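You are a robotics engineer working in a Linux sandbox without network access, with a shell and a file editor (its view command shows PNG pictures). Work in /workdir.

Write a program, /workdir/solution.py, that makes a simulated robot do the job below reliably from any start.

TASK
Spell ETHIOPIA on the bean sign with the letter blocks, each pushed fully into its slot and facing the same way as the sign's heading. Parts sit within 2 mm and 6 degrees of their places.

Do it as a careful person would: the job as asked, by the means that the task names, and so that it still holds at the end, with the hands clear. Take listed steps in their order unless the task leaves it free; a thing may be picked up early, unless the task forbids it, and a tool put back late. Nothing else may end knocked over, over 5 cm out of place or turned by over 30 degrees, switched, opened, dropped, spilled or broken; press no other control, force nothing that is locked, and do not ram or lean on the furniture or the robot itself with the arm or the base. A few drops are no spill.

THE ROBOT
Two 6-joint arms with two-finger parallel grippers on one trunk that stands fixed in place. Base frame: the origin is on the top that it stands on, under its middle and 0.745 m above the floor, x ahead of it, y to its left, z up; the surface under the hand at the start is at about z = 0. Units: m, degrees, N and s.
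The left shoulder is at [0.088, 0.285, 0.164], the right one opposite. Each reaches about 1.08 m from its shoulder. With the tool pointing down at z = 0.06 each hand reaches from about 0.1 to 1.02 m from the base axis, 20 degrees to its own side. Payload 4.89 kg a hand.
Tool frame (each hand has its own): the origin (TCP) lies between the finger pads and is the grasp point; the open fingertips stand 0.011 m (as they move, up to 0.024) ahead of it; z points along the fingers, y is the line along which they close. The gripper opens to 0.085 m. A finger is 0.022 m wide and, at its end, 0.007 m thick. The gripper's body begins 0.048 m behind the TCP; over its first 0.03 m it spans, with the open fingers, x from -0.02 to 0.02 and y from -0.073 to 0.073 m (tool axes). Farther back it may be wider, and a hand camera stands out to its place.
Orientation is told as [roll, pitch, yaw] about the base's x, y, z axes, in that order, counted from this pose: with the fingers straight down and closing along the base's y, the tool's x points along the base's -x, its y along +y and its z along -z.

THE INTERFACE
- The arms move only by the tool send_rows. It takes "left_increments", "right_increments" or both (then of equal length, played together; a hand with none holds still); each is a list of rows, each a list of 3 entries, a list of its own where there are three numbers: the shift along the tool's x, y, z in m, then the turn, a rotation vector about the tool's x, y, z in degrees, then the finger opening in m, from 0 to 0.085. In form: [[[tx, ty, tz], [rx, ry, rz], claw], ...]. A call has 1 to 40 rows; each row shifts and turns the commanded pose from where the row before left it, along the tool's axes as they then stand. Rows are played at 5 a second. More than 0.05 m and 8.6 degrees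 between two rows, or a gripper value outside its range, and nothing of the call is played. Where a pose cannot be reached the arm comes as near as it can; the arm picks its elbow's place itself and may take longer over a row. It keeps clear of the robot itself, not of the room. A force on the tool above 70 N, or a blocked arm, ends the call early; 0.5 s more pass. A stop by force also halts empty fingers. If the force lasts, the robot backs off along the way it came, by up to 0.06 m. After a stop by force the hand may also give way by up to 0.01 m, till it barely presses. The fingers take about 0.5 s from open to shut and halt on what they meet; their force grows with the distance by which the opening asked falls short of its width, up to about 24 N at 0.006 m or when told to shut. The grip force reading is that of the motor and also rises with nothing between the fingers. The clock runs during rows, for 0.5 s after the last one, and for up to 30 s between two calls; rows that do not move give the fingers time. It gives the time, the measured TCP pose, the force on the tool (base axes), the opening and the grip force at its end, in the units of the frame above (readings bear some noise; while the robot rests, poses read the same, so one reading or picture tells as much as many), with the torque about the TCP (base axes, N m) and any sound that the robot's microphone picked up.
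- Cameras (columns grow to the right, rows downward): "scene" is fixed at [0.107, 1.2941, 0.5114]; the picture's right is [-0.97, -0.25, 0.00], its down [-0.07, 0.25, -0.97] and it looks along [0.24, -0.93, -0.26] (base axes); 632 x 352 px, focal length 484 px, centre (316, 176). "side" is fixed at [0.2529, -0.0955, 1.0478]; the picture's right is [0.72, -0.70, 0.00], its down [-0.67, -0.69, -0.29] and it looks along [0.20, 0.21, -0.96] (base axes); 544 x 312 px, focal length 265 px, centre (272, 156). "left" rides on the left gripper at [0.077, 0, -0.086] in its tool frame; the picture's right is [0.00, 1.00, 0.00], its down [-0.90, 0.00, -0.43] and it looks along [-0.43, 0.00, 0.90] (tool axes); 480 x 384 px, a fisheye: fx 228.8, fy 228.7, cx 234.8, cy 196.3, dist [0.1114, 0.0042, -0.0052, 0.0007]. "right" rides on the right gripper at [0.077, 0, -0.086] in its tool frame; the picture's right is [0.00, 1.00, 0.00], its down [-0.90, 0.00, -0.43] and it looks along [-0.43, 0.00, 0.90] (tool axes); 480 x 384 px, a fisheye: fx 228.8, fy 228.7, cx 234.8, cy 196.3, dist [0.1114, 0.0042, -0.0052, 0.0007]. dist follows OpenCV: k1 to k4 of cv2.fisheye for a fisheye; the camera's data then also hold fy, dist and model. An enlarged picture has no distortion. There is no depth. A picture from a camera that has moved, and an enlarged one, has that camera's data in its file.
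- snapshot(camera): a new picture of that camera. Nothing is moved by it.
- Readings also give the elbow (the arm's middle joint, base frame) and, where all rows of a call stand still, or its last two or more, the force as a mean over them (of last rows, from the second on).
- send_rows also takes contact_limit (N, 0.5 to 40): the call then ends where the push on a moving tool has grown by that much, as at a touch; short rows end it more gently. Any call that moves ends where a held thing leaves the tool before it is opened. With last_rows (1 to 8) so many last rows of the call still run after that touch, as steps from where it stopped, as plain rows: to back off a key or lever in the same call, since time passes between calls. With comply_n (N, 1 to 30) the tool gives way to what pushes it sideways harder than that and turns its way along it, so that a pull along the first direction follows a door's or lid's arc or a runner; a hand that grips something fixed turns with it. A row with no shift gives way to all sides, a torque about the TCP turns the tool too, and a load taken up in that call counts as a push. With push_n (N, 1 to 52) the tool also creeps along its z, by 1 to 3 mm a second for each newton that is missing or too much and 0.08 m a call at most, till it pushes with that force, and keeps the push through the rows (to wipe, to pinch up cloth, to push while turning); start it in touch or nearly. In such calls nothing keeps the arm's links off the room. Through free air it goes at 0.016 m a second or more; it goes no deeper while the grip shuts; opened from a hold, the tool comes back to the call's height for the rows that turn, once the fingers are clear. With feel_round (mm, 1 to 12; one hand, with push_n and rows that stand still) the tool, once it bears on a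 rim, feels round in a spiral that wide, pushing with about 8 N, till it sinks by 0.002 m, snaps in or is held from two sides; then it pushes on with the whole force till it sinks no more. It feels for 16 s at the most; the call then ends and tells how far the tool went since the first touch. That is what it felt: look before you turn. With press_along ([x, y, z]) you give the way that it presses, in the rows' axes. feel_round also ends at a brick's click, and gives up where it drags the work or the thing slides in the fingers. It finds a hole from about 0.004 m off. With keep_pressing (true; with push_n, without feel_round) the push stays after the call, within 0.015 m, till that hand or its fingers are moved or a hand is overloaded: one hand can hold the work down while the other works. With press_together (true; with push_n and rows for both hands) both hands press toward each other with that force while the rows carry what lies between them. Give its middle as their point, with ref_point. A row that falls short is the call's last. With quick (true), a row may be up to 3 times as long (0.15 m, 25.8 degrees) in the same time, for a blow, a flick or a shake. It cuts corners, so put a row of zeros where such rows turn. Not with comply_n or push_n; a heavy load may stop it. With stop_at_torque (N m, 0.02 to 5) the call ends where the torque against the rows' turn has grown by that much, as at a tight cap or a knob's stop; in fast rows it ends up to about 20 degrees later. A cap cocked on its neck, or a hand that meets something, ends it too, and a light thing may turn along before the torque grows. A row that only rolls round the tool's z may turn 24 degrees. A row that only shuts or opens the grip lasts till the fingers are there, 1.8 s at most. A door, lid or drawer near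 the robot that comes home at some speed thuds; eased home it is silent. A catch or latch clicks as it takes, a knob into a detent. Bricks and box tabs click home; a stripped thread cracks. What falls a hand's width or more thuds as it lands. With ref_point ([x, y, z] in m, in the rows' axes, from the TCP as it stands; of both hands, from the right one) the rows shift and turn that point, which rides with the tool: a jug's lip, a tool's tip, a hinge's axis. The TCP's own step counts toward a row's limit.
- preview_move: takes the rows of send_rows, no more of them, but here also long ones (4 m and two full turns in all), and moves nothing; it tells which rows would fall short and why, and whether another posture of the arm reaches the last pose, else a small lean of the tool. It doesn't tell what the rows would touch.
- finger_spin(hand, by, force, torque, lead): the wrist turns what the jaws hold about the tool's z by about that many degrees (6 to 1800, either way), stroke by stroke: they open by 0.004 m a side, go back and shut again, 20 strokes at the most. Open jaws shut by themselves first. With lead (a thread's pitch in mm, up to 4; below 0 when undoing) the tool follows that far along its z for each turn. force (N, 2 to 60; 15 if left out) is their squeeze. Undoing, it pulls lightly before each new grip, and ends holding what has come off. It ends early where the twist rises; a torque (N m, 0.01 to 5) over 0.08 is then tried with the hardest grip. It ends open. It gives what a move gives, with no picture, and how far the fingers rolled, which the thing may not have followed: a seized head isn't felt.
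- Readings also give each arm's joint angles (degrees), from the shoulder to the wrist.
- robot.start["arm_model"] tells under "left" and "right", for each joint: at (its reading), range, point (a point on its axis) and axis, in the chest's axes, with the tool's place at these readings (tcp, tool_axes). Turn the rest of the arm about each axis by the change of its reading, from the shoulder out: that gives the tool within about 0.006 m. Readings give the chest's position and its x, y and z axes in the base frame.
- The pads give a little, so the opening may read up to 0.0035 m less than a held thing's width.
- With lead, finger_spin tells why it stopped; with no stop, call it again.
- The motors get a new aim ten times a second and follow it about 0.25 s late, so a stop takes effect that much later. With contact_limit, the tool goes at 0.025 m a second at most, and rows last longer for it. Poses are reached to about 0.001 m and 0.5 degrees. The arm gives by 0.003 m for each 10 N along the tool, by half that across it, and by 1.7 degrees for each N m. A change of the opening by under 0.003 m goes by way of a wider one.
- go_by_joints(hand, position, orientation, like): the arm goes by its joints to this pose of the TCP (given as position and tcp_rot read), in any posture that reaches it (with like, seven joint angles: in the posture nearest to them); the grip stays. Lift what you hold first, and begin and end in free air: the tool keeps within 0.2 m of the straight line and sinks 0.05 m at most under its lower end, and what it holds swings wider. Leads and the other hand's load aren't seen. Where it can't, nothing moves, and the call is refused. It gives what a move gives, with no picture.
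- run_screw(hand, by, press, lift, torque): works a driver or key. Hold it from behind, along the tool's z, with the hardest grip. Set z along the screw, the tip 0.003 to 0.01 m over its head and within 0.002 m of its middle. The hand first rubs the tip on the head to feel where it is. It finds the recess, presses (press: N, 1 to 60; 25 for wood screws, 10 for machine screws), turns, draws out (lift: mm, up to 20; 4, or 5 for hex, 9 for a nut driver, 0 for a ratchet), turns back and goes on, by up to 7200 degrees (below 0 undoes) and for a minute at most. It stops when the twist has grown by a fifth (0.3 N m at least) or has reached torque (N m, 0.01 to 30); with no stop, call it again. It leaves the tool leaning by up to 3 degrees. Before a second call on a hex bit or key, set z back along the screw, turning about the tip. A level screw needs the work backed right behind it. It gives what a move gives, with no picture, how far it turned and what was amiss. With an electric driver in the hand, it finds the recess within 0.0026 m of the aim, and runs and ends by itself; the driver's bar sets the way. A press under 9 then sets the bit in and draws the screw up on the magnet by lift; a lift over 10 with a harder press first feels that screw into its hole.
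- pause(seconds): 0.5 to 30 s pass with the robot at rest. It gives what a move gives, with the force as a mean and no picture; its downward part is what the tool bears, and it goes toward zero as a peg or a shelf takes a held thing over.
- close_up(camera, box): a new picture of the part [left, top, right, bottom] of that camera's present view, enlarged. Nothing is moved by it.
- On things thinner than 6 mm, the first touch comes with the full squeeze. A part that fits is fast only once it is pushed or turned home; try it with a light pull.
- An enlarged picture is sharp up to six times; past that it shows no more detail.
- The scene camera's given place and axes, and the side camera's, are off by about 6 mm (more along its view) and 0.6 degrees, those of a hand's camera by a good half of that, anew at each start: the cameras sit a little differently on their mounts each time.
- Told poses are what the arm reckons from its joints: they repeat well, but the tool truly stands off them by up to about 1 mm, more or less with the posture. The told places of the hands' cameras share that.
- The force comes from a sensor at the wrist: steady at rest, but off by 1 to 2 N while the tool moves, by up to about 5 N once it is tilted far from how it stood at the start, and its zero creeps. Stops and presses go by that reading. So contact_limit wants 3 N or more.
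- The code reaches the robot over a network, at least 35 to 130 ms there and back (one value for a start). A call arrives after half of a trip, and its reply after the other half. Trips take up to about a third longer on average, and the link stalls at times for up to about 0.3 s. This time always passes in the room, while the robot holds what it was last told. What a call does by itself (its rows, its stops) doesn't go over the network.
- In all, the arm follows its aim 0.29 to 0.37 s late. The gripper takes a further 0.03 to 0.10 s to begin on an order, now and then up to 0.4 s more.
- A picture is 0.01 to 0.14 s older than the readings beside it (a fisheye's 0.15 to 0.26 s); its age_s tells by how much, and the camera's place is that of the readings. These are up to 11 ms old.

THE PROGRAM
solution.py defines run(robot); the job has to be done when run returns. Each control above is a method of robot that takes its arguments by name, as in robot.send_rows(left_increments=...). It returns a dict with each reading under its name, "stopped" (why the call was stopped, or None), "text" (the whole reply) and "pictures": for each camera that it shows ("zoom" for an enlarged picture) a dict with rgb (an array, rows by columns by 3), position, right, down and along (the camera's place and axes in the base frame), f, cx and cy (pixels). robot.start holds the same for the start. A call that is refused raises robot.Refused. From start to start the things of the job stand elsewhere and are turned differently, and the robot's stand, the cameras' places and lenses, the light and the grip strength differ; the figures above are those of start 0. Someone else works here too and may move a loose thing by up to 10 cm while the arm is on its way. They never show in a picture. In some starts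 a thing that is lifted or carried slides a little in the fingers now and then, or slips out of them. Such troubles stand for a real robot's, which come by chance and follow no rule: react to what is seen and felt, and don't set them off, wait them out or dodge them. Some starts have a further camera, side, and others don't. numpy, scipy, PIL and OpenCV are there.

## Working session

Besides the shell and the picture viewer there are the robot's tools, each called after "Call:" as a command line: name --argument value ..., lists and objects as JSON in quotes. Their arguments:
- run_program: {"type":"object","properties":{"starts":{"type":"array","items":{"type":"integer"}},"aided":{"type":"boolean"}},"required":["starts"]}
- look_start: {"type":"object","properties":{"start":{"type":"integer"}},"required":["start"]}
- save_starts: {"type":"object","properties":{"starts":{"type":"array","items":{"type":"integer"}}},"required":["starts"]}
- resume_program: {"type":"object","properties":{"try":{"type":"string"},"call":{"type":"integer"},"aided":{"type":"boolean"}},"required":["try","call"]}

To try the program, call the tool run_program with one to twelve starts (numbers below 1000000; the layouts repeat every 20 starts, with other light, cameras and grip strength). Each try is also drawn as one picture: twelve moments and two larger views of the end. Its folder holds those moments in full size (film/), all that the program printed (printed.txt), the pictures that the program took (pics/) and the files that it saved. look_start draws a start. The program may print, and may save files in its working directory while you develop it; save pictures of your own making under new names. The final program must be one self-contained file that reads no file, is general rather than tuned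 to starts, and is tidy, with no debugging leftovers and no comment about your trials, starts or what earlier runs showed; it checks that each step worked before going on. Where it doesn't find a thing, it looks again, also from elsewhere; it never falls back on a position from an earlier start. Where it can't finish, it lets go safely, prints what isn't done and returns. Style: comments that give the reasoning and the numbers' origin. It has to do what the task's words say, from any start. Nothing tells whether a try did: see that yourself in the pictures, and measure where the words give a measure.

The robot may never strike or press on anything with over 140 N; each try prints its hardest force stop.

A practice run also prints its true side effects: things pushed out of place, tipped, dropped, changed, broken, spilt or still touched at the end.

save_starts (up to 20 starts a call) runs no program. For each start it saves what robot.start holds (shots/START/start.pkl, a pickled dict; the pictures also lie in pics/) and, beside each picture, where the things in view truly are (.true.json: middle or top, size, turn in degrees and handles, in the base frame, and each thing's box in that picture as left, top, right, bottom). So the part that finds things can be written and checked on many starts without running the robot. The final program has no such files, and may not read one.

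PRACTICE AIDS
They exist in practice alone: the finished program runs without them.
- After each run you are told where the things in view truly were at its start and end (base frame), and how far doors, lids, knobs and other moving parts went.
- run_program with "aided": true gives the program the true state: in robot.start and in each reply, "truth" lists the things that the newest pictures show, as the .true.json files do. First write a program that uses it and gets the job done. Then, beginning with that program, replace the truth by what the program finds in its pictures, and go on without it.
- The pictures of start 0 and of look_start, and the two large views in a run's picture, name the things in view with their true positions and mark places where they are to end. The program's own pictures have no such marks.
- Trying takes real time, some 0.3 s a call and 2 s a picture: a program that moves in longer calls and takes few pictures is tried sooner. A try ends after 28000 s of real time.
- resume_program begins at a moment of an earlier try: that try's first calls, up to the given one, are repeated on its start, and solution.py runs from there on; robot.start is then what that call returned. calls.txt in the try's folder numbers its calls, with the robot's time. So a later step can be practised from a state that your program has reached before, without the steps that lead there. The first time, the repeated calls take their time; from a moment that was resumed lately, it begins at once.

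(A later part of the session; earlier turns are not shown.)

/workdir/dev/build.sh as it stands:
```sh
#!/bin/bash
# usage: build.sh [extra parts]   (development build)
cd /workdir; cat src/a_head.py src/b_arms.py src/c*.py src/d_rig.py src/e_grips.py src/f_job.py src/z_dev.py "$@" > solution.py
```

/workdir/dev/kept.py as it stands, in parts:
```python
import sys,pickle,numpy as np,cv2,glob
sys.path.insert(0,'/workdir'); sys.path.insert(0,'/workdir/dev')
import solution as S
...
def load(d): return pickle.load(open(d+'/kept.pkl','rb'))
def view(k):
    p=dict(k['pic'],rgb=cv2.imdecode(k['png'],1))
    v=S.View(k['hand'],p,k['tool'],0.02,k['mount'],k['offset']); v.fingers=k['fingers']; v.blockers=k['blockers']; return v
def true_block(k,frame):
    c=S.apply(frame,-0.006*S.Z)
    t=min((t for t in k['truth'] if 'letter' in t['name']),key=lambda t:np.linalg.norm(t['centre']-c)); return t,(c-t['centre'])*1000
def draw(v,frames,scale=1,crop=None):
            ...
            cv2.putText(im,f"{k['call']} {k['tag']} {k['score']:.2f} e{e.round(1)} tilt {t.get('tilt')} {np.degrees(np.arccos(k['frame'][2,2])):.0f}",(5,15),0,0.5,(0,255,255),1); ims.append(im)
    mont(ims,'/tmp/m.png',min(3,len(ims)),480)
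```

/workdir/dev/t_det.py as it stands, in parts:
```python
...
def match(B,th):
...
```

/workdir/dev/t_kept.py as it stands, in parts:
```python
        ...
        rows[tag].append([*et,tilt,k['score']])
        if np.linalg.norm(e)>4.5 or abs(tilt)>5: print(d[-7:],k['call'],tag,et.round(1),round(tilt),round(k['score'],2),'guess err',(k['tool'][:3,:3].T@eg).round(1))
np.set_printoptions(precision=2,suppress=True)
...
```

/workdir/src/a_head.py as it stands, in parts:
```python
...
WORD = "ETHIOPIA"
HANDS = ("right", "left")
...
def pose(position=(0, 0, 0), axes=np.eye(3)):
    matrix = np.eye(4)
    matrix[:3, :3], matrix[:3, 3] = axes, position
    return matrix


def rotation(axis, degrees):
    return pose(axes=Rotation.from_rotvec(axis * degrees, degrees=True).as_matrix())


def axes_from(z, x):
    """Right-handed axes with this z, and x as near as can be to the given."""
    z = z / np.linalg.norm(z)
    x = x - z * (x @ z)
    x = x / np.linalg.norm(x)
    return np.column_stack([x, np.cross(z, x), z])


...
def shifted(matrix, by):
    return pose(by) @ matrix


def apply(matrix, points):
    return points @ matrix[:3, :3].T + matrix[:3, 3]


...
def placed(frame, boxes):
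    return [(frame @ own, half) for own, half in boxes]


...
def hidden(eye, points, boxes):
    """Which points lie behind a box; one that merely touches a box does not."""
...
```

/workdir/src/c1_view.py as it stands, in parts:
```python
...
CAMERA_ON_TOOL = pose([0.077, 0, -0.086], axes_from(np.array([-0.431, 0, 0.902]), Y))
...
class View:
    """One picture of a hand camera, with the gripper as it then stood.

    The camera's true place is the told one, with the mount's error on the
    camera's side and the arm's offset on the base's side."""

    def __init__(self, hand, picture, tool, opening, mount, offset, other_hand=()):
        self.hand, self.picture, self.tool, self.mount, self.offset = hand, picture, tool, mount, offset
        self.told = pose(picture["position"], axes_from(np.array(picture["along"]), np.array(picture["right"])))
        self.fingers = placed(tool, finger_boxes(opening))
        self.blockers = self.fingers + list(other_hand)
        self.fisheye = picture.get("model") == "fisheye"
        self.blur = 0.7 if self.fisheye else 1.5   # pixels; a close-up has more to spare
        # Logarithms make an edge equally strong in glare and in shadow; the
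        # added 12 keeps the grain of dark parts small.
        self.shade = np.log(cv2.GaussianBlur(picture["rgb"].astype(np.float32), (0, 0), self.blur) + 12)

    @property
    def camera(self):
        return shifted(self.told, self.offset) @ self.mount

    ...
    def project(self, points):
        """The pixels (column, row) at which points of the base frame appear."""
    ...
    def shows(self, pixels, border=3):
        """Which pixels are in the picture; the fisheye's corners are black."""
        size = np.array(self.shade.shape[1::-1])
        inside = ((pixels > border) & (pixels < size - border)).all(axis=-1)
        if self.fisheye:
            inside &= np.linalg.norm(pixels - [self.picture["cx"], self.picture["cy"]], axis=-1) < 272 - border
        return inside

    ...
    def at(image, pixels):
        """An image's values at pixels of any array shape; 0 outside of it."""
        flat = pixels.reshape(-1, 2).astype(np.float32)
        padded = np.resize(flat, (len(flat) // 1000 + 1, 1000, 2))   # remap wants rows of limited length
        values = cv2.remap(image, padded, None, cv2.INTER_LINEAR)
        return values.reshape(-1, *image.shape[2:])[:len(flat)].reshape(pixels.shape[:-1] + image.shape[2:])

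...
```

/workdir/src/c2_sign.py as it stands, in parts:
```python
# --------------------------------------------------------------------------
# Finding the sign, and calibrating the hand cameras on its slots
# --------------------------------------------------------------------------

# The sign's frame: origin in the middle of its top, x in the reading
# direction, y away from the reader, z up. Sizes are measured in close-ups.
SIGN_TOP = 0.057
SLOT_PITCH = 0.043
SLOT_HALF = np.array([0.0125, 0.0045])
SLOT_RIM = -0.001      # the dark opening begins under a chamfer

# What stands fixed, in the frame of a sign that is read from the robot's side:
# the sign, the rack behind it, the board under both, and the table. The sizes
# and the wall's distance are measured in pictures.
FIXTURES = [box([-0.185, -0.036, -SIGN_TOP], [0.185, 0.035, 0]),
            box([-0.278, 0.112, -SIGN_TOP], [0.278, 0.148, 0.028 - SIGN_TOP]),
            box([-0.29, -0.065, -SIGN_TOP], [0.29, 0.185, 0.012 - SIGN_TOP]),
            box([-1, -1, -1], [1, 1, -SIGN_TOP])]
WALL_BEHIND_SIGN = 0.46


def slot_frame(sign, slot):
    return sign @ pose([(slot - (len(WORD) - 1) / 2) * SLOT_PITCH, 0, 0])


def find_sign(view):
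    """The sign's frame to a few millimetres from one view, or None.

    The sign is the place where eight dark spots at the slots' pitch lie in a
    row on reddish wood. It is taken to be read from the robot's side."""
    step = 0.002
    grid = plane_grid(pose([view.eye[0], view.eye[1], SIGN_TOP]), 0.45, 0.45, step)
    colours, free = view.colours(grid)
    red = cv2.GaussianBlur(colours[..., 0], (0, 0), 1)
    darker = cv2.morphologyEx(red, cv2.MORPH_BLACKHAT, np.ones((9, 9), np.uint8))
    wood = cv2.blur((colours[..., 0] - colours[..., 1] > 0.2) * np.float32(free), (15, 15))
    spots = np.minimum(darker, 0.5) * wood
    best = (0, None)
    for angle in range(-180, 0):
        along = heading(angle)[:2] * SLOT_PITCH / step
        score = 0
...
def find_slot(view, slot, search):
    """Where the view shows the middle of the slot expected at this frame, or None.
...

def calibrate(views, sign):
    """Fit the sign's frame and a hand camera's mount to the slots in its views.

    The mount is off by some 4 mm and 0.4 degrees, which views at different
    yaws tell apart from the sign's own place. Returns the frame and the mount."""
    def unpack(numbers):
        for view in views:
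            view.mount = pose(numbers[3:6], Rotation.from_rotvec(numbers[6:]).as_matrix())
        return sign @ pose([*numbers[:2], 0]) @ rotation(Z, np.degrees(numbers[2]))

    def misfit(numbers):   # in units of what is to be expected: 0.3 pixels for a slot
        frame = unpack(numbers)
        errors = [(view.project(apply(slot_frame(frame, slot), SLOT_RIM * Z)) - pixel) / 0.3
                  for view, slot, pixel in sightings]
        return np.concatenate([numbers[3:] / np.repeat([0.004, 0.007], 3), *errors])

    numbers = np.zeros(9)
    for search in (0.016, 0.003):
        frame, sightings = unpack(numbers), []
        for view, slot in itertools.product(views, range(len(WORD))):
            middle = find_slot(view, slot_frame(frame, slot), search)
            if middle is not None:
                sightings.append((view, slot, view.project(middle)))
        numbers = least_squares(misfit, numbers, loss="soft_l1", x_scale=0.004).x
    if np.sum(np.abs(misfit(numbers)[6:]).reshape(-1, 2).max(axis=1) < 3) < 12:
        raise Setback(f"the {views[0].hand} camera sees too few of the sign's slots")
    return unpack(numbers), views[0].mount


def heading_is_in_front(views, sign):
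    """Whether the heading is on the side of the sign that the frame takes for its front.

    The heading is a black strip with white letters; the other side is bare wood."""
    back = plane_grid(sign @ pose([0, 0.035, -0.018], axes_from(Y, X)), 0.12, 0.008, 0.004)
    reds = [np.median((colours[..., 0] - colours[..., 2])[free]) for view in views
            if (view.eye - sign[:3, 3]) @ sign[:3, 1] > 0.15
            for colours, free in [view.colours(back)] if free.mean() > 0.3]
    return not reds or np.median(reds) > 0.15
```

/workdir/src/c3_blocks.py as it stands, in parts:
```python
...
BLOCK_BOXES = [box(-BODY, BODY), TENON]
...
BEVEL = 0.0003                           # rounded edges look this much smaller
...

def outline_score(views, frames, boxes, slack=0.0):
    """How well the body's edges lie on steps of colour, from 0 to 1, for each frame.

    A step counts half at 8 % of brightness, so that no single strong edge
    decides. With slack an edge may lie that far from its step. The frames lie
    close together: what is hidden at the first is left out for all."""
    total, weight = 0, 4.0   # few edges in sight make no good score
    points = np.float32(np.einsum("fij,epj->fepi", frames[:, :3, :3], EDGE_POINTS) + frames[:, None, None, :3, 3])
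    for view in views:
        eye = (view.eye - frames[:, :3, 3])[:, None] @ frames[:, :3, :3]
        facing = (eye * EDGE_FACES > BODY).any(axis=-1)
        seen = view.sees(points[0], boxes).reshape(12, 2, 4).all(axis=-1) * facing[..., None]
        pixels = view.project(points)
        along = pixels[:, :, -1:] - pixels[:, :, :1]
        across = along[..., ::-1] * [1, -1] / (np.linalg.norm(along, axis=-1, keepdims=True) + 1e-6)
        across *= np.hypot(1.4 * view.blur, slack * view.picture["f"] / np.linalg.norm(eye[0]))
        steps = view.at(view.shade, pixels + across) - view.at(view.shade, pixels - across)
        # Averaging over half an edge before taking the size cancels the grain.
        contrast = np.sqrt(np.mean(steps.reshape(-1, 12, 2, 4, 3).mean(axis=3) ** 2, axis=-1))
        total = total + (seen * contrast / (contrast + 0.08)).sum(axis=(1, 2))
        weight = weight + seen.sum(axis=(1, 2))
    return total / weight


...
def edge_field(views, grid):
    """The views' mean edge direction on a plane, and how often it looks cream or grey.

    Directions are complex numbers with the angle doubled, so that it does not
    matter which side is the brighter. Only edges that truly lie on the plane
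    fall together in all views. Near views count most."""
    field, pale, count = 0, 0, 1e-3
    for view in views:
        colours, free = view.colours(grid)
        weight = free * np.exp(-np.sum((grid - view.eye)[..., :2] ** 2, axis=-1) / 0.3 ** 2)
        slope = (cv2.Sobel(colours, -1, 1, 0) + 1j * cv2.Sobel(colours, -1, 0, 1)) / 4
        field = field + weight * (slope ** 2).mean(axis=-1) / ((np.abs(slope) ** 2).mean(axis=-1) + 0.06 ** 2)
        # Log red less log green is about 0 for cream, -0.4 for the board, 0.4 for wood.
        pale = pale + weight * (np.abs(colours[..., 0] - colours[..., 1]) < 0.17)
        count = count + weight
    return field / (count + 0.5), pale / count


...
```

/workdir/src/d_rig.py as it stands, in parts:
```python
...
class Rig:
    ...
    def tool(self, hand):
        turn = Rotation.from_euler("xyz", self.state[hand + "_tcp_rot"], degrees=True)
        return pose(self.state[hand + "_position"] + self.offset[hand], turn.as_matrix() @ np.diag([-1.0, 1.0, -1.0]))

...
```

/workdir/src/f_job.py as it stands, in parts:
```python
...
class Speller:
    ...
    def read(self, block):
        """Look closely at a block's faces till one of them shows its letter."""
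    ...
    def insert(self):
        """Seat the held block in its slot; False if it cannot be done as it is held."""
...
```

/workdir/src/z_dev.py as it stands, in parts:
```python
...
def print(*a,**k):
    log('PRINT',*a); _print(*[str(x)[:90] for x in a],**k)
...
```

```bash
cd /workdir && cp -r src /tmp/src_010 && cat src/c4_letters.py && python3 - <<'E'
def sub(f,a,b):
    s=open(f).read(); assert s.count(a)==1,(f,a,s.count(a)); open(f,'w').write(s.replace(a,b))
f='src/c1_view.py'
sub(f,'''    The camera's true place is the told one, with the mount's error on the
    camera's side and the arm's offset on the base's side."""

    def __init__(self, hand, picture, tool, opening, mount, offset, other_hand=()):
        self.hand, self.picture, self.tool, self.mount, self.offset = hand, picture, tool, mount, offset
        self.told = pose(picture["position"], axes_from(np.array(picture["along"]), np.array(picture["right"])))
''','''    The camera's place is worked out from the tool's and the mount's error: the
    place that the picture tells strays from the tool's by up to 3 mm."""

    def __init__(self, hand, picture, tool, opening, mount, other_hand=()):
        self.hand, self.picture, self.tool, self.mount = hand, picture, tool, mount
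        told = axes_from(np.array(picture["along"]), np.array(picture["right"]))
        self.aim = pose(axes=(tool @ CAMERA_ON_TOOL)[:3, :3].T @ told)   # a close-up looks at its box's middle
''')
sub(f,"return shifted(self.told, self.offset) @ self.mount","return self.tool @ CAMERA_ON_TOOL @ self.mount @ self.aim")
f='src/c2_sign.py'
s=open(f).read()
a=s.index('def calibrate'); b=s.index('def heading_is_in_front')
s=s[:a]+'''def calibrate(views, sign, mounts_too):
    """Fit the sign's frame, and the cameras' mounts if asked, to the slots in the views.

    A mount is off by some 4 mm and 0.4 degrees, which views at different yaws
    tell apart from the sign's own place. The mounts are set in the views.
    Returns the frame and the number of sightings that agree with it."""
    def unpack(numbers):
        for hand, mount in zip(HANDS, numbers[3:].reshape(-1, 6)):
            for view in views:
                if view.hand == hand:
                    view.mount = pose(mount[:3], Rotation.from_rotvec(mount[3:]).as_matrix())
        return sign @ pose([*numbers[:2], 0]) @ rotation(Z, np.degrees(numbers[2]))

    def slot_errors(numbers):   # in units of the 0.3 pixels that are to be expected
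        frame = unpack(numbers)
        return np.array([(view.project(apply(slot_frame(frame, slot), SLOT_RIM * Z)) - pixel) / 0.3
                         for view, slot, pixel in sightings]).reshape(-1, 2)

    expected = np.r_[0.005, 0.005, 0.005, np.tile(np.repeat([0.004, 0.007], 3), 2 * mounts_too)]
    numbers = np.zeros(len(expected))
    for search in (0.016, 0.003):
        frame, sightings = unpack(numbers), []
        for view, slot in itertools.product(views, range(len(WORD))):
            middle = find_slot(view, slot_frame(frame, slot), search)
            if middle is not None:
                sightings.append((view, slot, view.project(middle)))
        numbers = least_squares(lambda trial: np.r_[trial / expected, slot_errors(trial).ravel()],
                                numbers, loss="soft_l1", x_scale=0.004).x
    agree = np.abs(slot_errors(numbers)).max(axis=1) < 3
    return unpack(numbers), collections.Counter(view.hand for (view, _, _), good in zip(sightings, agree) if good)


'''+s[b:]
s=s.replace("Returns the frame and the number of sightings that agree with it.","Returns the frame, and how many of each hand's sightings agree with it.")
s=s.replace("# and the wall's distance are measured in pictures.","# and the distances of the room's walls are measured in pictures.")
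s=s.replace("WALL_BEHIND_SIGN = 0.46\n","WALL_BEHIND_SIGN, WALL_RIGHT_OF_SIGN = 0.46, 0.66\n")
open(f,'w').write(s)
open('src/c5_held.py','w').write('''# --------------------------------------------------------------------------
# Measuring a block between the fingers
# --------------------------------------------------------------------------

def steps_between_fingers(view, angles):
    """How well each ray lies on an edge, from 0 to 1.

    The rays fan out from the camera in the tool's x-z plane, midway between
    the pads; their angles are in radians from the tool's z toward -x."""
    eye = apply(np.linalg.inv(view.tool), view.eye) * [1, 0, 1]
    middles = eye + 0.13 * np.column_stack([-np.sin(angles), 0 * angles, np.cos(angles)])
    # The strip is narrower than the tenon's 8 mm.
    pixels = view.project(apply(view.tool, middles[:, None] + np.linspace(-0.0025, 0.0025, 12)[:, None] * Y))
    colours = view.at(view.shade, pixels).mean(axis=1)
    steps = np.sqrt(np.mean((np.roll(colours, 4, axis=0) - np.roll(colours, -4, axis=0)) ** 2, axis=1))
    peaks = (steps == ndimage.maximum_filter1d(steps, 9)) & ndimage.binary_erosion(view.shows(pixels).all(axis=1), iterations=9)
    nearness = np.exp(-0.5 * ((angles[:, None] - angles[peaks]) / 0.0035) ** 2)   # edges are sure to 0.45 mm
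    return np.max(nearness * steps[peaks] / (steps[peaks] + 0.08), axis=1, initial=0)


def fit_held(view, in_hand):
    """How a block lies in the hand, from that hand's camera; None if it is not made out.

    It can only slide along the pads and turn between them, so its edges that
    run from pad to pad tell all. Many poses are drawn as they are likely to
    come about, and weighed by how well those edges then lie on steps of colour."""
    angles = np.arange(-0.2, 1.5, 0.001)
    evidence, eye = steps_between_fingers(view, angles), apply(np.linalg.inv(view.tool), view.eye)
    across = np.abs(in_hand[1, :3]) > 0.5
    signs = np.array(list(itertools.product((-1, 1), repeat=3))) * ~across
    edges = np.unique([apply(in_hand @ frame, sign * (half - BEVEL)) for frame, half in BLOCK_BOXES[:2 - across[2]]
                       for sign in signs], axis=0)
    cores = [(in_hand @ frame, half - 2 * BEVEL) for frame, half in BLOCK_BOXES]
    edges = edges[~hidden(eye, edges, cores)]

    # Most poses are off by what the grip was. The rest have slid as well: by
    # up to 15 mm, about the way gravity pulls, with a few degrees of turn.
    random, count = np.random.default_rng(0), 60000
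    slid = np.arange(count) % 2
    turns = np.radians(random.normal(size=count) * np.where(slid, 4, 1))
    way = np.angle(complex(*-view.tool[2, [0, 2]])) + random.normal(0, 0.3, count)
    shifts = (random.normal(size=(count, 2)) @ [1, 1j] * np.where(slid, 0.0018, 0.0008)
              + slid * random.uniform(0, 0.015, count) * np.exp(1j * way))
    middle = complex(*in_hand[[0, 2], 3])   # points of the x-z plane are complex numbers here
    moved = middle + shifts[:, None] + (edges @ [1, 0, 1j] - middle) * np.exp(1j * turns)[:, None]
    found = np.interp(np.angle((moved - eye @ [1, 0, 1j]) / 1j), angles, evidence)
    weights = np.prod((0.1 + found) ** 2, axis=1) * np.where(slid, 0.3, 1)
    # The mean is taken only round the best pose, not over rival ones.
    best = np.argmax(weights)
    weights *= (np.abs(np.angle((moved - eye @ [1, 0, 1j]) / (moved[best] - eye @ [1, 0, 1j]))) < 0.012).all(axis=1)
    shift, turn, found = (np.average(values, axis=0, weights=weights) for values in (shifts, turns, found))
    fitted = rotation(Y, -np.degrees(turn)) @ pose(axes=in_hand[:3, :3])
    return shifted(fitted, in_hand[:3, 3] + [shift.real, 0, shift.imag]), found


''')
E
dev/build.sh; sed -i "s/v=S.View(k\['hand'\],p,k\['tool'\],0.02,k\['mount'\],k\['offset'\])/v=S.View(k['hand'],p,k['tool'],0.02,k['mount'])/" dev/kept.py
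cat > dev/t_held.py <<'E'
import sys,time; sys.path.insert(0,'/workdir/dev')
from kept import *
import collections
np.set_printoptions(precision=2,suppress=True,linewidth=200)
rows=collections.defaultdict(list); ims=[]
for d in sorted(glob.glob(sys.argv[1])):
    for k in load(d):
        if k['tag']!='held': continue
        v=view(k); T=k['tool']; ih=np.linalg.inv(T)@k['guess']; t0=time.time()
        f,found=S.fit_held(v,ih); off=k.get('offset',0*S.Z)
        fr=S.shifted(T@f,-off); t,e=true_block(k,fr); _,eg=true_block(k,S.shifted(k['guess'],-off))
        tl=lambda F: np.degrees(np.arccos(np.clip(F[2,2],-1,1)))-t['tilt']
        tag=('top' if ih[2,2]<-0.8 else 'side')+'_%d'%(k['extra']*1000); et=T[:3,:3].T@e; egt=T[:3,:3].T@eg
        if abs(tl(k['guess']))<8: rows[tag].append([*et,tl(fr),np.sort(found)[-2],np.mean(found),egt[0],egt[2],tl(k['guess'])])
        if np.linalg.norm(e)>2.8 or abs(tl(fr))>3.5 or np.sort(found)[-2]<0.4:
            print(d[-7:],k['call'],tag,et.round(1),round(tl(fr)),found,'guess err',egt.round(1),round(tl(k['guess'])))
            if abs(tl(k['guess']))<8: im=draw(v,[(k['guess'],(0,0,255)),(T@f,(0,255,0))]); cv2.putText(im,f"{d[-7:]} {k['call']}",(5,15),0,0.6,(0,255,255),1); ims.append(im[:,120:360])
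for t,r in rows.items():
    r=np.array(r); print(t,len(r),'median',np.median(r,0),'\n     std',r.std(0),'min',r[:,4:6].min(0))
print(time.time()-t0)
if ims: cv2.imwrite('/tmp/m.png',np.hstack(ims[:7]))
E
python3 dev/t_held.py 'runs/010_*'
```

```text
# --------------------------------------------------------------------------
# Reading the letters
# --------------------------------------------------------------------------

def arc(middle, half_width, half_height, first, last):
    angles = np.radians(np.linspace(first, last, 20))
    return [(middle[0] + half_width * np.cos(angle), middle[1] + half_height * np.sin(angle)) for angle in angles]


# The strokes' centre lines in mm from the middle of the face, traced from
# close-ups. C, K, L and N are the spare blocks, which must not pass for others.
STROKES = {
    "A": [[(-10, -11), (0, 11), (10, -11)], [(-6, -4.5), (6, -4.5)]],
    "C": [arc((1, 0), 9.5, 11, 35, 325)],
    "E": [[(7.5, 10.5), (-6.5, 10.5), (-6.5, -10.5), (7.5, -10.5)], [(-6.5, 0), (6.5, 0)]],
    "H": [[(-8, 11), (-8, -11)], [(8, 11), (8, -11)], [(-8, 0.5), (8, 0.5)]],
    "I": [[(0, 11), (0, -11)]],
    "K": [[(-8, 11), (-8, -11)], [(7, 11), (-8, -3)], [(-2, 2), (9, -11)]],
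    "L": [[(-6, 11), (-6, -10.5), (7.5, -10.5)]],
    "N": [[(-8, -11), (-8, 11), (8, -11), (8, 11)]],
    "O": [arc((0, 0), 9.7, 11, 0, 360)],
    "P": [[(-7, -11), (-7, 10.5), *arc((1.5, 4.2), 6.3, 6.3, 90, -90), (-7, -2)]],
    "T": [[(-8.5, 10.5), (8.5, 10.5)], [(0, 10.5), (0, -11)]],
}
BLANK = " "


@functools.cache
def glyph(letter):
    """The letter at two pixels a mm, rows running upward; strokes are 4.6 mm wide."""
    canvas = np.zeros((69 * 4, 57 * 4), np.uint8)
    lines = [np.int32(np.array(stroke) * 8 + [57 * 2, 69 * 2]) for stroke in STROKES[letter]]
    cv2.polylines(canvas, lines, False, 255, 37)
    return cv2.resize(np.float32(canvas), (57, 69), interpolation=cv2.INTER_AREA)


def face_of(frame):
    """The frame of a block's -y face: x to the reader's right, y up, z toward him."""
    return frame @ pose([0, -BODY[1], 0], axes_from(-Y, X))


def read_face(views, frame, boxes):
    """The letter on a block's -y face, BLANK, or None if the views leave a doubt."""
    face = face_of(frame)
    grid = plane_grid(face, 0.016, 0.019, 0.0005)   # 2 mm more all round than a glyph
    matches, inks, weights = [], [], []
    for view in views:
        if (view.eye - face[:3, 3]) @ face[:3, 2] <= 0 or not view.sees(grid[8:-8:6, 5:-5:6], boxes).all():
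            continue
        pixels = view.project(grid)
        stretch = np.linalg.inv(pixels[[38, 39], [33, 32]] - pixels[38, 32])   # grid steps for each pixel
        blur = 1.3 * view.blur * np.linalg.norm(stretch, axis=0)
        if blur.max() > 6:   # 3 mm: the bars of an E would merge
            continue
        light = view.at(view.shade, pixels).mean(axis=-1)
        # Ink is what is dark and under 10 mm wide, so shading does not count.
        ink = 1 - np.exp(-cv2.morphologyEx(light, cv2.MORPH_BLACKHAT, np.ones((21, 21), np.uint8)))
        matches.append([cv2.matchTemplate(ink, cv2.GaussianBlur(glyph(letter), (0, 0), blur[0], sigmaY=blur[1]),
                                          cv2.TM_CCOEFF_NORMED).max() for letter in STROKES])
        inks.append(np.percentile(ink[12:-12, 8:-8], 93))   # even an I covers more than the darkest 7 %
        weights.append(1 / (blur.max() ** 2 + 2))
    if not matches:
        return None
    misfits, ink = 1 - np.average(matches, axis=0, weights=weights), np.average(inks, weights=weights)
    best, second = np.sort(misfits)[:2]
    read_face.last = (list(STROKES)[misfits.argmin()], best, second, ink, sum(weights))  #DEV
    if ink < 0.12:
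        return BLANK
    return list(STROKES)[misfits.argmin()] if ink > 0.2 and best < min(0.2, 0.6 * second) else None


def read_block(block, views, boxes):
    """Note what the views tell of a block, and turn its letter to the -y side."""
    for frame in (block.frame, block.frame @ rotation(Z, 180)):
        reading = read_face(views, frame, boxes)
        if reading == BLANK:
            block.frame, block.blank = frame @ rotation(Z, 180), True
        elif reading:
            block.frame, block.letter = frame, reading
            return


_start0 129 side_16 [2.6 0.3 1.2] -22 [0.74 0.02 0.23 0.68 0.57] guess err [3.  0.3 0.4] -13
_start0 235 side_36 [-1.8  0.5  2.1] -2 [0.74 0.59 0.04 0.63 0.61] guess err [-3.3  0.5  1. ] -2
_start0 241 side_36 [-2.1  0.5  2.7] -3 [0.78 0.64 0.61 0.59 0.57] guess err [-2.7  0.5  2.6] -3
_start0 245 side_36 [-2.4  0.5  3. ] -3 [0.8  0.65 0.58 0.5  0.6 ] guess err [-2.8  0.5  3. ] -3
_start0 273 side_36 [-4.1  0.9 -5.2] 16 [0.58 0.49 0.03 0.62 0.17] guess err [-5.1  0.9 -6.1] 16
_start2 237 top_16 [ 1.2  0.3 -0.8] 0 [0.38 0.35 0.69] guess err [ 2.1  0.3 -1. ] -1
start21 78 top_16 [0.9 0.1 0.1] 0 [0.32 0.44 0.28] guess err [ 1.1  0.1 -0.3] -1
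start21 175 top_16 [-0.9  0.2  3.2] 1 [0.52 0.55 0.68] guess err [-1.1  0.2  3.6] 0
start25 135 top_36 [-1.5  0.3  3.1] -2 [0.72 0.74 0.51 0.71] guess err [-0.4  0.3  3.8] -2
start38 49 top_16 [ 4.9 -0.4 -7.3] -34 [0.6  0.58 0.58 0.42] guess err [ 2.9 -0.4 -8.2] -34
start38 58 side_16 [ 1.2  0.1 -3.9] -35 [0.7  0.37 0.58 0.46] guess err [ 1.2  0.1 -5.1] -37
start38 67 top_16 [ 2.4  0.1 -2. ] -33 [0.39 0.53 0.55 0.23] guess err [ 0.1  0.1 -1.8] -35
start38 76 top_16 [ 3.4 -0.4 -3.4] -33 [0.38 0.53 0.58 0.28] guess err [ 0.9 -0.4 -3.5] -35
start39 168 side_36 [ 1.9  0.6 -2.5] 3 [0.75 0.55 0.67 0.42 0.74] guess err [ 2.5  0.6 -2.1] 2
start39 171 side_36 [ 1.7 -0.4 -2.7] 2 [0.76 0.46 0.65 0.32 0.72] guess err [ 1.3 -0.4 -3. ] 2
start39 175 side_36 [ 1.8  0.6 -2.7] 2 [0.76 0.46 0.67 0.32 0.73] guess err [ 1.4  0.6 -3.2] 2
start39 203 side_36 [ 2.2  0.  -2.7] 2 [0.74 0.5  0.45 0.41 0.42] guess err [ 1.9  0.  -2.5] 2
start39 206 side_36 [-1.7 -1.   2.2] -3 [0.75 0.62 0.19 0.28 0.43] guess err [-2.2 -1.   2.1] -3
start39 210 side_36 [-2.3 -0.9  2.8] -3 [0.7  0.6  0.2  0.22 0.42] guess err [-2.7 -0.9  2.7] -4
start39 274 side_36 [ 9.1 -0.1  0. ] 23 [0.46 0.61 0.41 0.55 0.09] guess err [-0.2 -0.1 -9.4] 17
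_start4 151 side_16 [-7.2 -0.1 -5.7] -34 [0.36 0.28 0.46 0.41 0.31] guess err [ -5.9  -0.1 -11.9] -29
_start4 154 side_16 [-0.9 -0.2 -9.8] -21 [0.44 0.19 0.62 0.55 0.42] guess err [ -5.   -0.2 -12.6] -30
_start4 163 top_16 [11.   0.2 -7.7] -29 [0.66 0.69 0.18] guess err [11.4  0.2 -6.9] -30
top_16 106 median [ 0.38 -0.03  0.24 -0.45  0.62  0.61  0.43  0.   -0.78] 
     std [0.7  0.41 0.84 0.61 0.1  0.07 1.41 1.33 0.65] min [0.32 0.35]
side_16 15 median [0.23 0.03 0.46 0.28 0.68 0.61 0.21 0.21 0.  ] 
     std [0.79 0.33 0.39 0.91 0.05 0.05 1.52 0.53 0.8 ] min [0.56 0.53]
side_36 39 median [ 0.16 -0.17  0.17 -0.13  0.65  0.57 -0.09  0.1  -0.  ] 
     std [1.24 0.48 1.48 1.69 0.07 0.05 1.54 1.57 2.39] min [0.5  0.43]
top_36 2 median [-0.3   0.37  1.58 -1.28  0.73  0.66  0.82  2.21 -1.34] 
     std [1.24 0.05 1.5  0.42 0.   0.01 1.25 1.6  0.34] min [0.72 0.66]
side_58 1 median [0.29 0.45 0.38 1.2  0.45 0.51 0.42 0.3  1.2 ] 
     std [0. 0. 0. 0. 0. 0. 0. 0. 0.] min [0.45 0.51]
0.0351870059967041
```

```bash
cd /workdir && cat > src/c5_held.py <<'E'
# --------------------------------------------------------------------------
# Measuring a block between the fingers
# --------------------------------------------------------------------------

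def between_fingers(view, eye, angles):
    """Along a fan of rays: how well each lies on an edge (0 to 1), and its log colour.

    The rays lie in the tool's x-z plane, midway between the pads; their angles
    are in radians from the tool's z toward its -x."""
    middles = eye * [1, 0, 1] + 0.13 * np.column_stack([-np.sin(angles), 0 * angles, np.cos(angles)])
    strip = middles[:, None] + np.linspace(-0.0025, 0.0025, 12)[:, None] * Y   # narrower than the tenon
    pixels = view.project(apply(view.tool, strip))
    colours = view.at(view.shade, pixels).mean(axis=1)
    steps = np.sqrt(np.mean((np.roll(colours, 4, axis=0) - np.roll(colours, -4, axis=0)) ** 2, axis=1))
    shown = ndimage.binary_erosion(view.shows(pixels).all(axis=1), iterations=9)
    peaks = shown & (steps == ndimage.maximum_filter1d(steps, 9))
    nearness = np.exp(-0.5 * ((angles[:, None] - angles[peaks]) / 0.0035) ** 2)   # 0.45 mm at the block
    return np.max(nearness * steps[peaks] / (steps[peaks] + 0.08), axis=1, initial=0), colours


def fit_held(view, in_hand):
    """How a block lies in the hand, by that hand's camera; None if it is not made out.

    It can only slide along the pads and turn between them, so its edges that
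    run from pad to pad tell all. Many poses are drawn as they are likely to
    come about, and weighed by how well edges and colours then match. Points of
    the tool's x-z plane are complex numbers here."""
    angles, eye = np.arange(-0.2, 1.5, 0.001), apply(np.linalg.inv(view.tool), view.eye)
    on_edge, colours = between_fingers(view, eye, angles)
    in_plane = np.abs(in_hand[1, :3]) < 0.5
    parts = placed(in_hand, BLOCK_BOXES[:1 + in_plane[2]])   # end to end, the tenon is off the plane

    def in_sight(part, shares):
        points = apply(part[0], np.unique(shares * in_plane, axis=0) * (part[1] - BEVEL))
        return points[~hidden(eye, points, [(frame, half - 2 * BEVEL) for frame, half in parts])] @ [1, 0, 1j]

    # Half of the poses are off only by what the grip was. The others have slid
    # too: by up to 15 mm, roughly as gravity pulls, and with some turn.
    random, count = np.random.default_rng(0), 80000
    slid = np.arange(count) % 2
    turns = np.radians(np.where(slid, 3 * random.standard_t(3, count), random.normal(0, 0.8, count)))
    downward = np.angle(-view.tool[2, :3] @ [1, 0, 1j]) + random.normal(0, 0.3, count)
    shifts = (np.where(slid, 0.0015, 0.0007) * (random.normal(size=(count, 2)) @ [1, 1j])
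              + slid * random.uniform(0, 0.015, count) * np.exp(1j * downward))
    middle = in_hand[:3, 3] @ [1, 0, 1j]

    def rays_to(points):
        moved = middle + shifts[:, None] + (points - middle) * np.exp(1j * turns)[:, None]
        return np.angle((moved - eye @ [1, 0, 1j]) / 1j)

    corners = np.array(list(itertools.product((-1, 1), repeat=3)))
    edges = rays_to(np.concatenate([in_sight(part, corners) for part in parts]))
    found = np.interp(edges, angles, on_edge)
    faces = np.vstack([corners * np.roll([1, 0.6, 0.6], axis) for axis in np.flatnonzero(in_plane)])
    coloured = np.hstack([np.interp(rays_to(in_sight(part, faces)), angles, looks(colours))
                          for part, looks in zip(parts, (is_pale, is_brown))]).mean(axis=1)
    weights = np.prod(0.1 + found, axis=1) ** 2 * np.exp(8 * coloured) * np.where(slid, 0.3, 1)
    weights *= (np.abs(edges - edges[weights.argmax()]) < 0.012).all(axis=1)   # no mean over rival poses
    shift, turn, found, coloured = (np.average(values, 0, weights) for values in (shifts, turns, found, coloured))
    fit_held.last = found, coloured  #DEV
    if np.sort(found)[-2] < 0.25 or coloured < 0.75:
        return None
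    return shifted(rotation(Y, -np.degrees(turn)) @ pose(axes=in_hand[:3, :3]), in_hand[:3, 3] + [shift.real, 0, shift.imag])


E
python3 - <<'E'
def sub(f,a,b):
    s=open(f).read(); assert s.count(a)==1,(f,a,s.count(a)); open(f,'w').write(s.replace(a,b))
f='/workdir/src/c3_blocks.py'
sub(f,'''        # Log red less log green is about 0 for cream, -0.4 for the board, 0.4 for wood.
        pale = pale + weight * (np.abs(colours[..., 0] - colours[..., 1]) < 0.17)
''','''        pale = pale + weight * is_pale(colours)
''')
sub(f,'''def outline_score(''','''def is_pale(colours):
    """Log red less log green is about 0 for cream and grey, -0.4 for the board, 0.4 for wood."""
    return np.abs(colours[..., 0] - colours[..., 1]) < 0.17


def is_brown(colours):
    """Log red less log blue is 0.5 or more for wood, and under 0.3 for cream."""
    return colours[..., 0] - colours[..., 2] > 0.35


def outline_score(''')
f='/workdir/dev/t_held.py'
sub(f,"f,found=S.fit_held(v,ih);","f=S.fit_held(v,ih); found,col=S.fit_held.last; rej=f is None; f=ih if rej else f;")
sub(f,"np.mean(found),egt","col,egt")
sub(f,"or np.sort(found)[-2]<0.4:","or np.sort(found)[-2]<0.3 or col<0.9:")
sub(f,"found,'guess err'","found,round(col,2),'REJ' if rej else '','guess err'")
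E
dev/build.sh; python3 dev/t_held.py 'runs/010_*'
```

```text
_start0 241 side_36 [-2.2  0.5  2.7] -3 [0.65 0.8  0.58 0.58 0.61] 1.0  guess err [-2.7  0.5  2.6] -3
_start0 245 side_36 [-2.5  0.5  3. ] -3 [0.65 0.81 0.49 0.6  0.58] 1.0  guess err [-2.8  0.5  3. ] -3
start21 175 top_16 [-1.   0.2  3.2] 1 [0.65 0.54 0.51] 1.0  guess err [-1.1  0.2  3.6] 0
start23 139 top_16 [ 0.1 -0.4  0.5] -1 [0.77 0.59 0.8  0.6 ] 0.84  guess err [ 0.2 -0.4  0.6] -1
start23 169 top_16 [ 1.8 -0.1 -2.7] 0 [0.73 0.55 0.19] 1.0  guess err [ 1.4 -0.1 -3.1] 0
start25 135 top_36 [-1.5  0.3  3.1] -2 [0.73 0.7  0.51 0.74] 1.0  guess err [-0.4  0.3  3.8] -2
start38 49 top_16 [ 4.9 -0.4 -7.2] -34 [0.58 0.58 0.6  0.42] 0.8  guess err [ 2.9 -0.4 -8.2] -34
start38 58 side_16 [ 1.2  0.1 -5.1] -37 [0.58 0.31 0.7  0.44] 0.67 REJ guess err [ 1.2  0.1 -5.1] -37
start38 76 top_16 [ 2.  -0.4  3.1] -23 [0.57 0.6  0.62 0.34] 0.8  guess err [ 0.9 -0.4 -3.5] -35
start39 168 side_36 [ 1.9  0.6 -2.5] 3 [0.55 0.76 0.75 0.41 0.67] 0.88  guess err [ 2.5  0.6 -2.1] 2
start39 171 side_36 [ 1.7 -0.4 -2.7] 2 [0.47 0.77 0.72 0.31 0.66] 0.88  guess err [ 1.3 -0.4 -3. ] 2
start39 175 side_36 [ 1.8  0.6 -2.7] 2 [0.46 0.76 0.74 0.32 0.67] 0.88  guess err [ 1.4  0.6 -3.2] 2
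start39 201 side_36 [ 0.6 -0.8 -1.4] 1 [0.46 0.57 0.65 0.54 0.57] 0.88  guess err [ 1.7 -0.8 -0.8] 0
start39 203 side_36 [ 2.2  0.  -2.6] 2 [0.49 0.75 0.41 0.41 0.45] 0.88  guess err [ 1.9  0.  -2.5] 2
start39 206 side_36 [-1.7 -1.   2.3] -3 [0.63 0.76 0.26 0.44 0.19] 0.87  guess err [-2.2 -1.   2.1] -3
start39 210 side_36 [-2.5 -0.9  2.8] -3 [0.6  0.68 0.19 0.42 0.22] 0.87  guess err [-2.7 -0.9  2.7] -4
start39 265 side_36 [-0.3 -0.5 -0.1] 0 [0.4  0.69 0.69 0.47 0.4 ] 0.88  guess err [-0.7 -0.5 -0.3] 0
start39 267 side_36 [-0.  -0.1 -0.6] 1 [0.51 0.71 0.47 0.55 0.58] 0.88  guess err [-1.8 -0.1 -0.8] -6
start39 270 side_36 [-1.8 -0.1  0.5] -5 [0.66 0.72 0.53 0.36 0.11] 0.87  guess err [-0.9 -0.1  1.5] -6
start39 274 side_36 [ 2.8 -0.1 -4.3] 4 [0.34 0.8  0.63 0.58 0.74] 0.86  guess err [-0.2 -0.1 -9.4] 17
start39 331 side_36 [-0.4  0.2 -0. ] 0 [0.41 0.53 0.61 0.43 0.54] 0.88  guess err [-0.9  0.2 -0.2] 0
start39 333 side_36 [ 0.2 -0.  -0.5] 1 [0.39 0.59 0.51 0.49 0.51] 0.88  guess err [-0.1 -0.  -0.9] 0
start39 336 side_36 [-2.  -0.   1.7] -3 [0.67 0.73 0.43 0.53 0.16] 0.88  guess err [-1.2 -0.   2.5] -6
start39 340 side_36 [-1.4 -0.2  1.2] -4 [0.71 0.7  0.43 0.56 0.2 ] 0.88  guess err [-0.5 -0.2  2. ] -6
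_start4 151 side_16 [-7.8 -0.1 -5.5] -36 [0.52 0.36 0.34 0.43 0.26] 1.0  guess err [ -5.9  -0.1 -11.9] -29
_start4 154 side_16 [-0.7 -0.2 -9.8] -21 [0.55 0.43 0.38 0.64 0.21] 1.0  guess err [ -5.   -0.2 -12.6] -30
_start4 163 top_16 [0.8 0.2 1.7] -29 [0.63 0.33 0.69] 1.0  guess err [11.4  0.2 -6.9] -30
top_16 106 median [ 0.39 -0.03  0.24 -0.52  0.62  1.    0.43  0.   -0.78] 
     std [0.73 0.41 0.89 0.59 0.1  0.02 1.41 1.33 0.65] min [0.33 0.84]
side_16 15 median [0.21 0.03 0.47 0.23 0.67 1.   0.21 0.21 0.  ] 
     std [0.8  0.33 0.35 0.96 0.05 0.   1.52 0.53 0.8 ] min [0.56 0.99]
side_36 39 median [ 0.14 -0.17  0.34 -0.1   0.66  1.   -0.09  0.1  -0.  ] 
     std [1.29 0.48 1.49 1.97 0.07 0.06 1.54 1.57 2.39] min [0.49 0.87]
top_36 2 median [-0.29  0.37  1.61 -1.28  0.74  1.    0.82  2.21 -1.34] 
     std [1.24 0.05 1.51 0.42 0.01 0.   1.25 1.6  0.34] min [0.73 1.  ]
side_58 1 median [0.31 0.45 0.37 1.2  0.45 1.   0.42 0.3  1.2 ] 
     std [0. 0. 0. 0. 0. 0. 0. 0. 0.] min [0.45 1.  ]
0.06938052177429199
```

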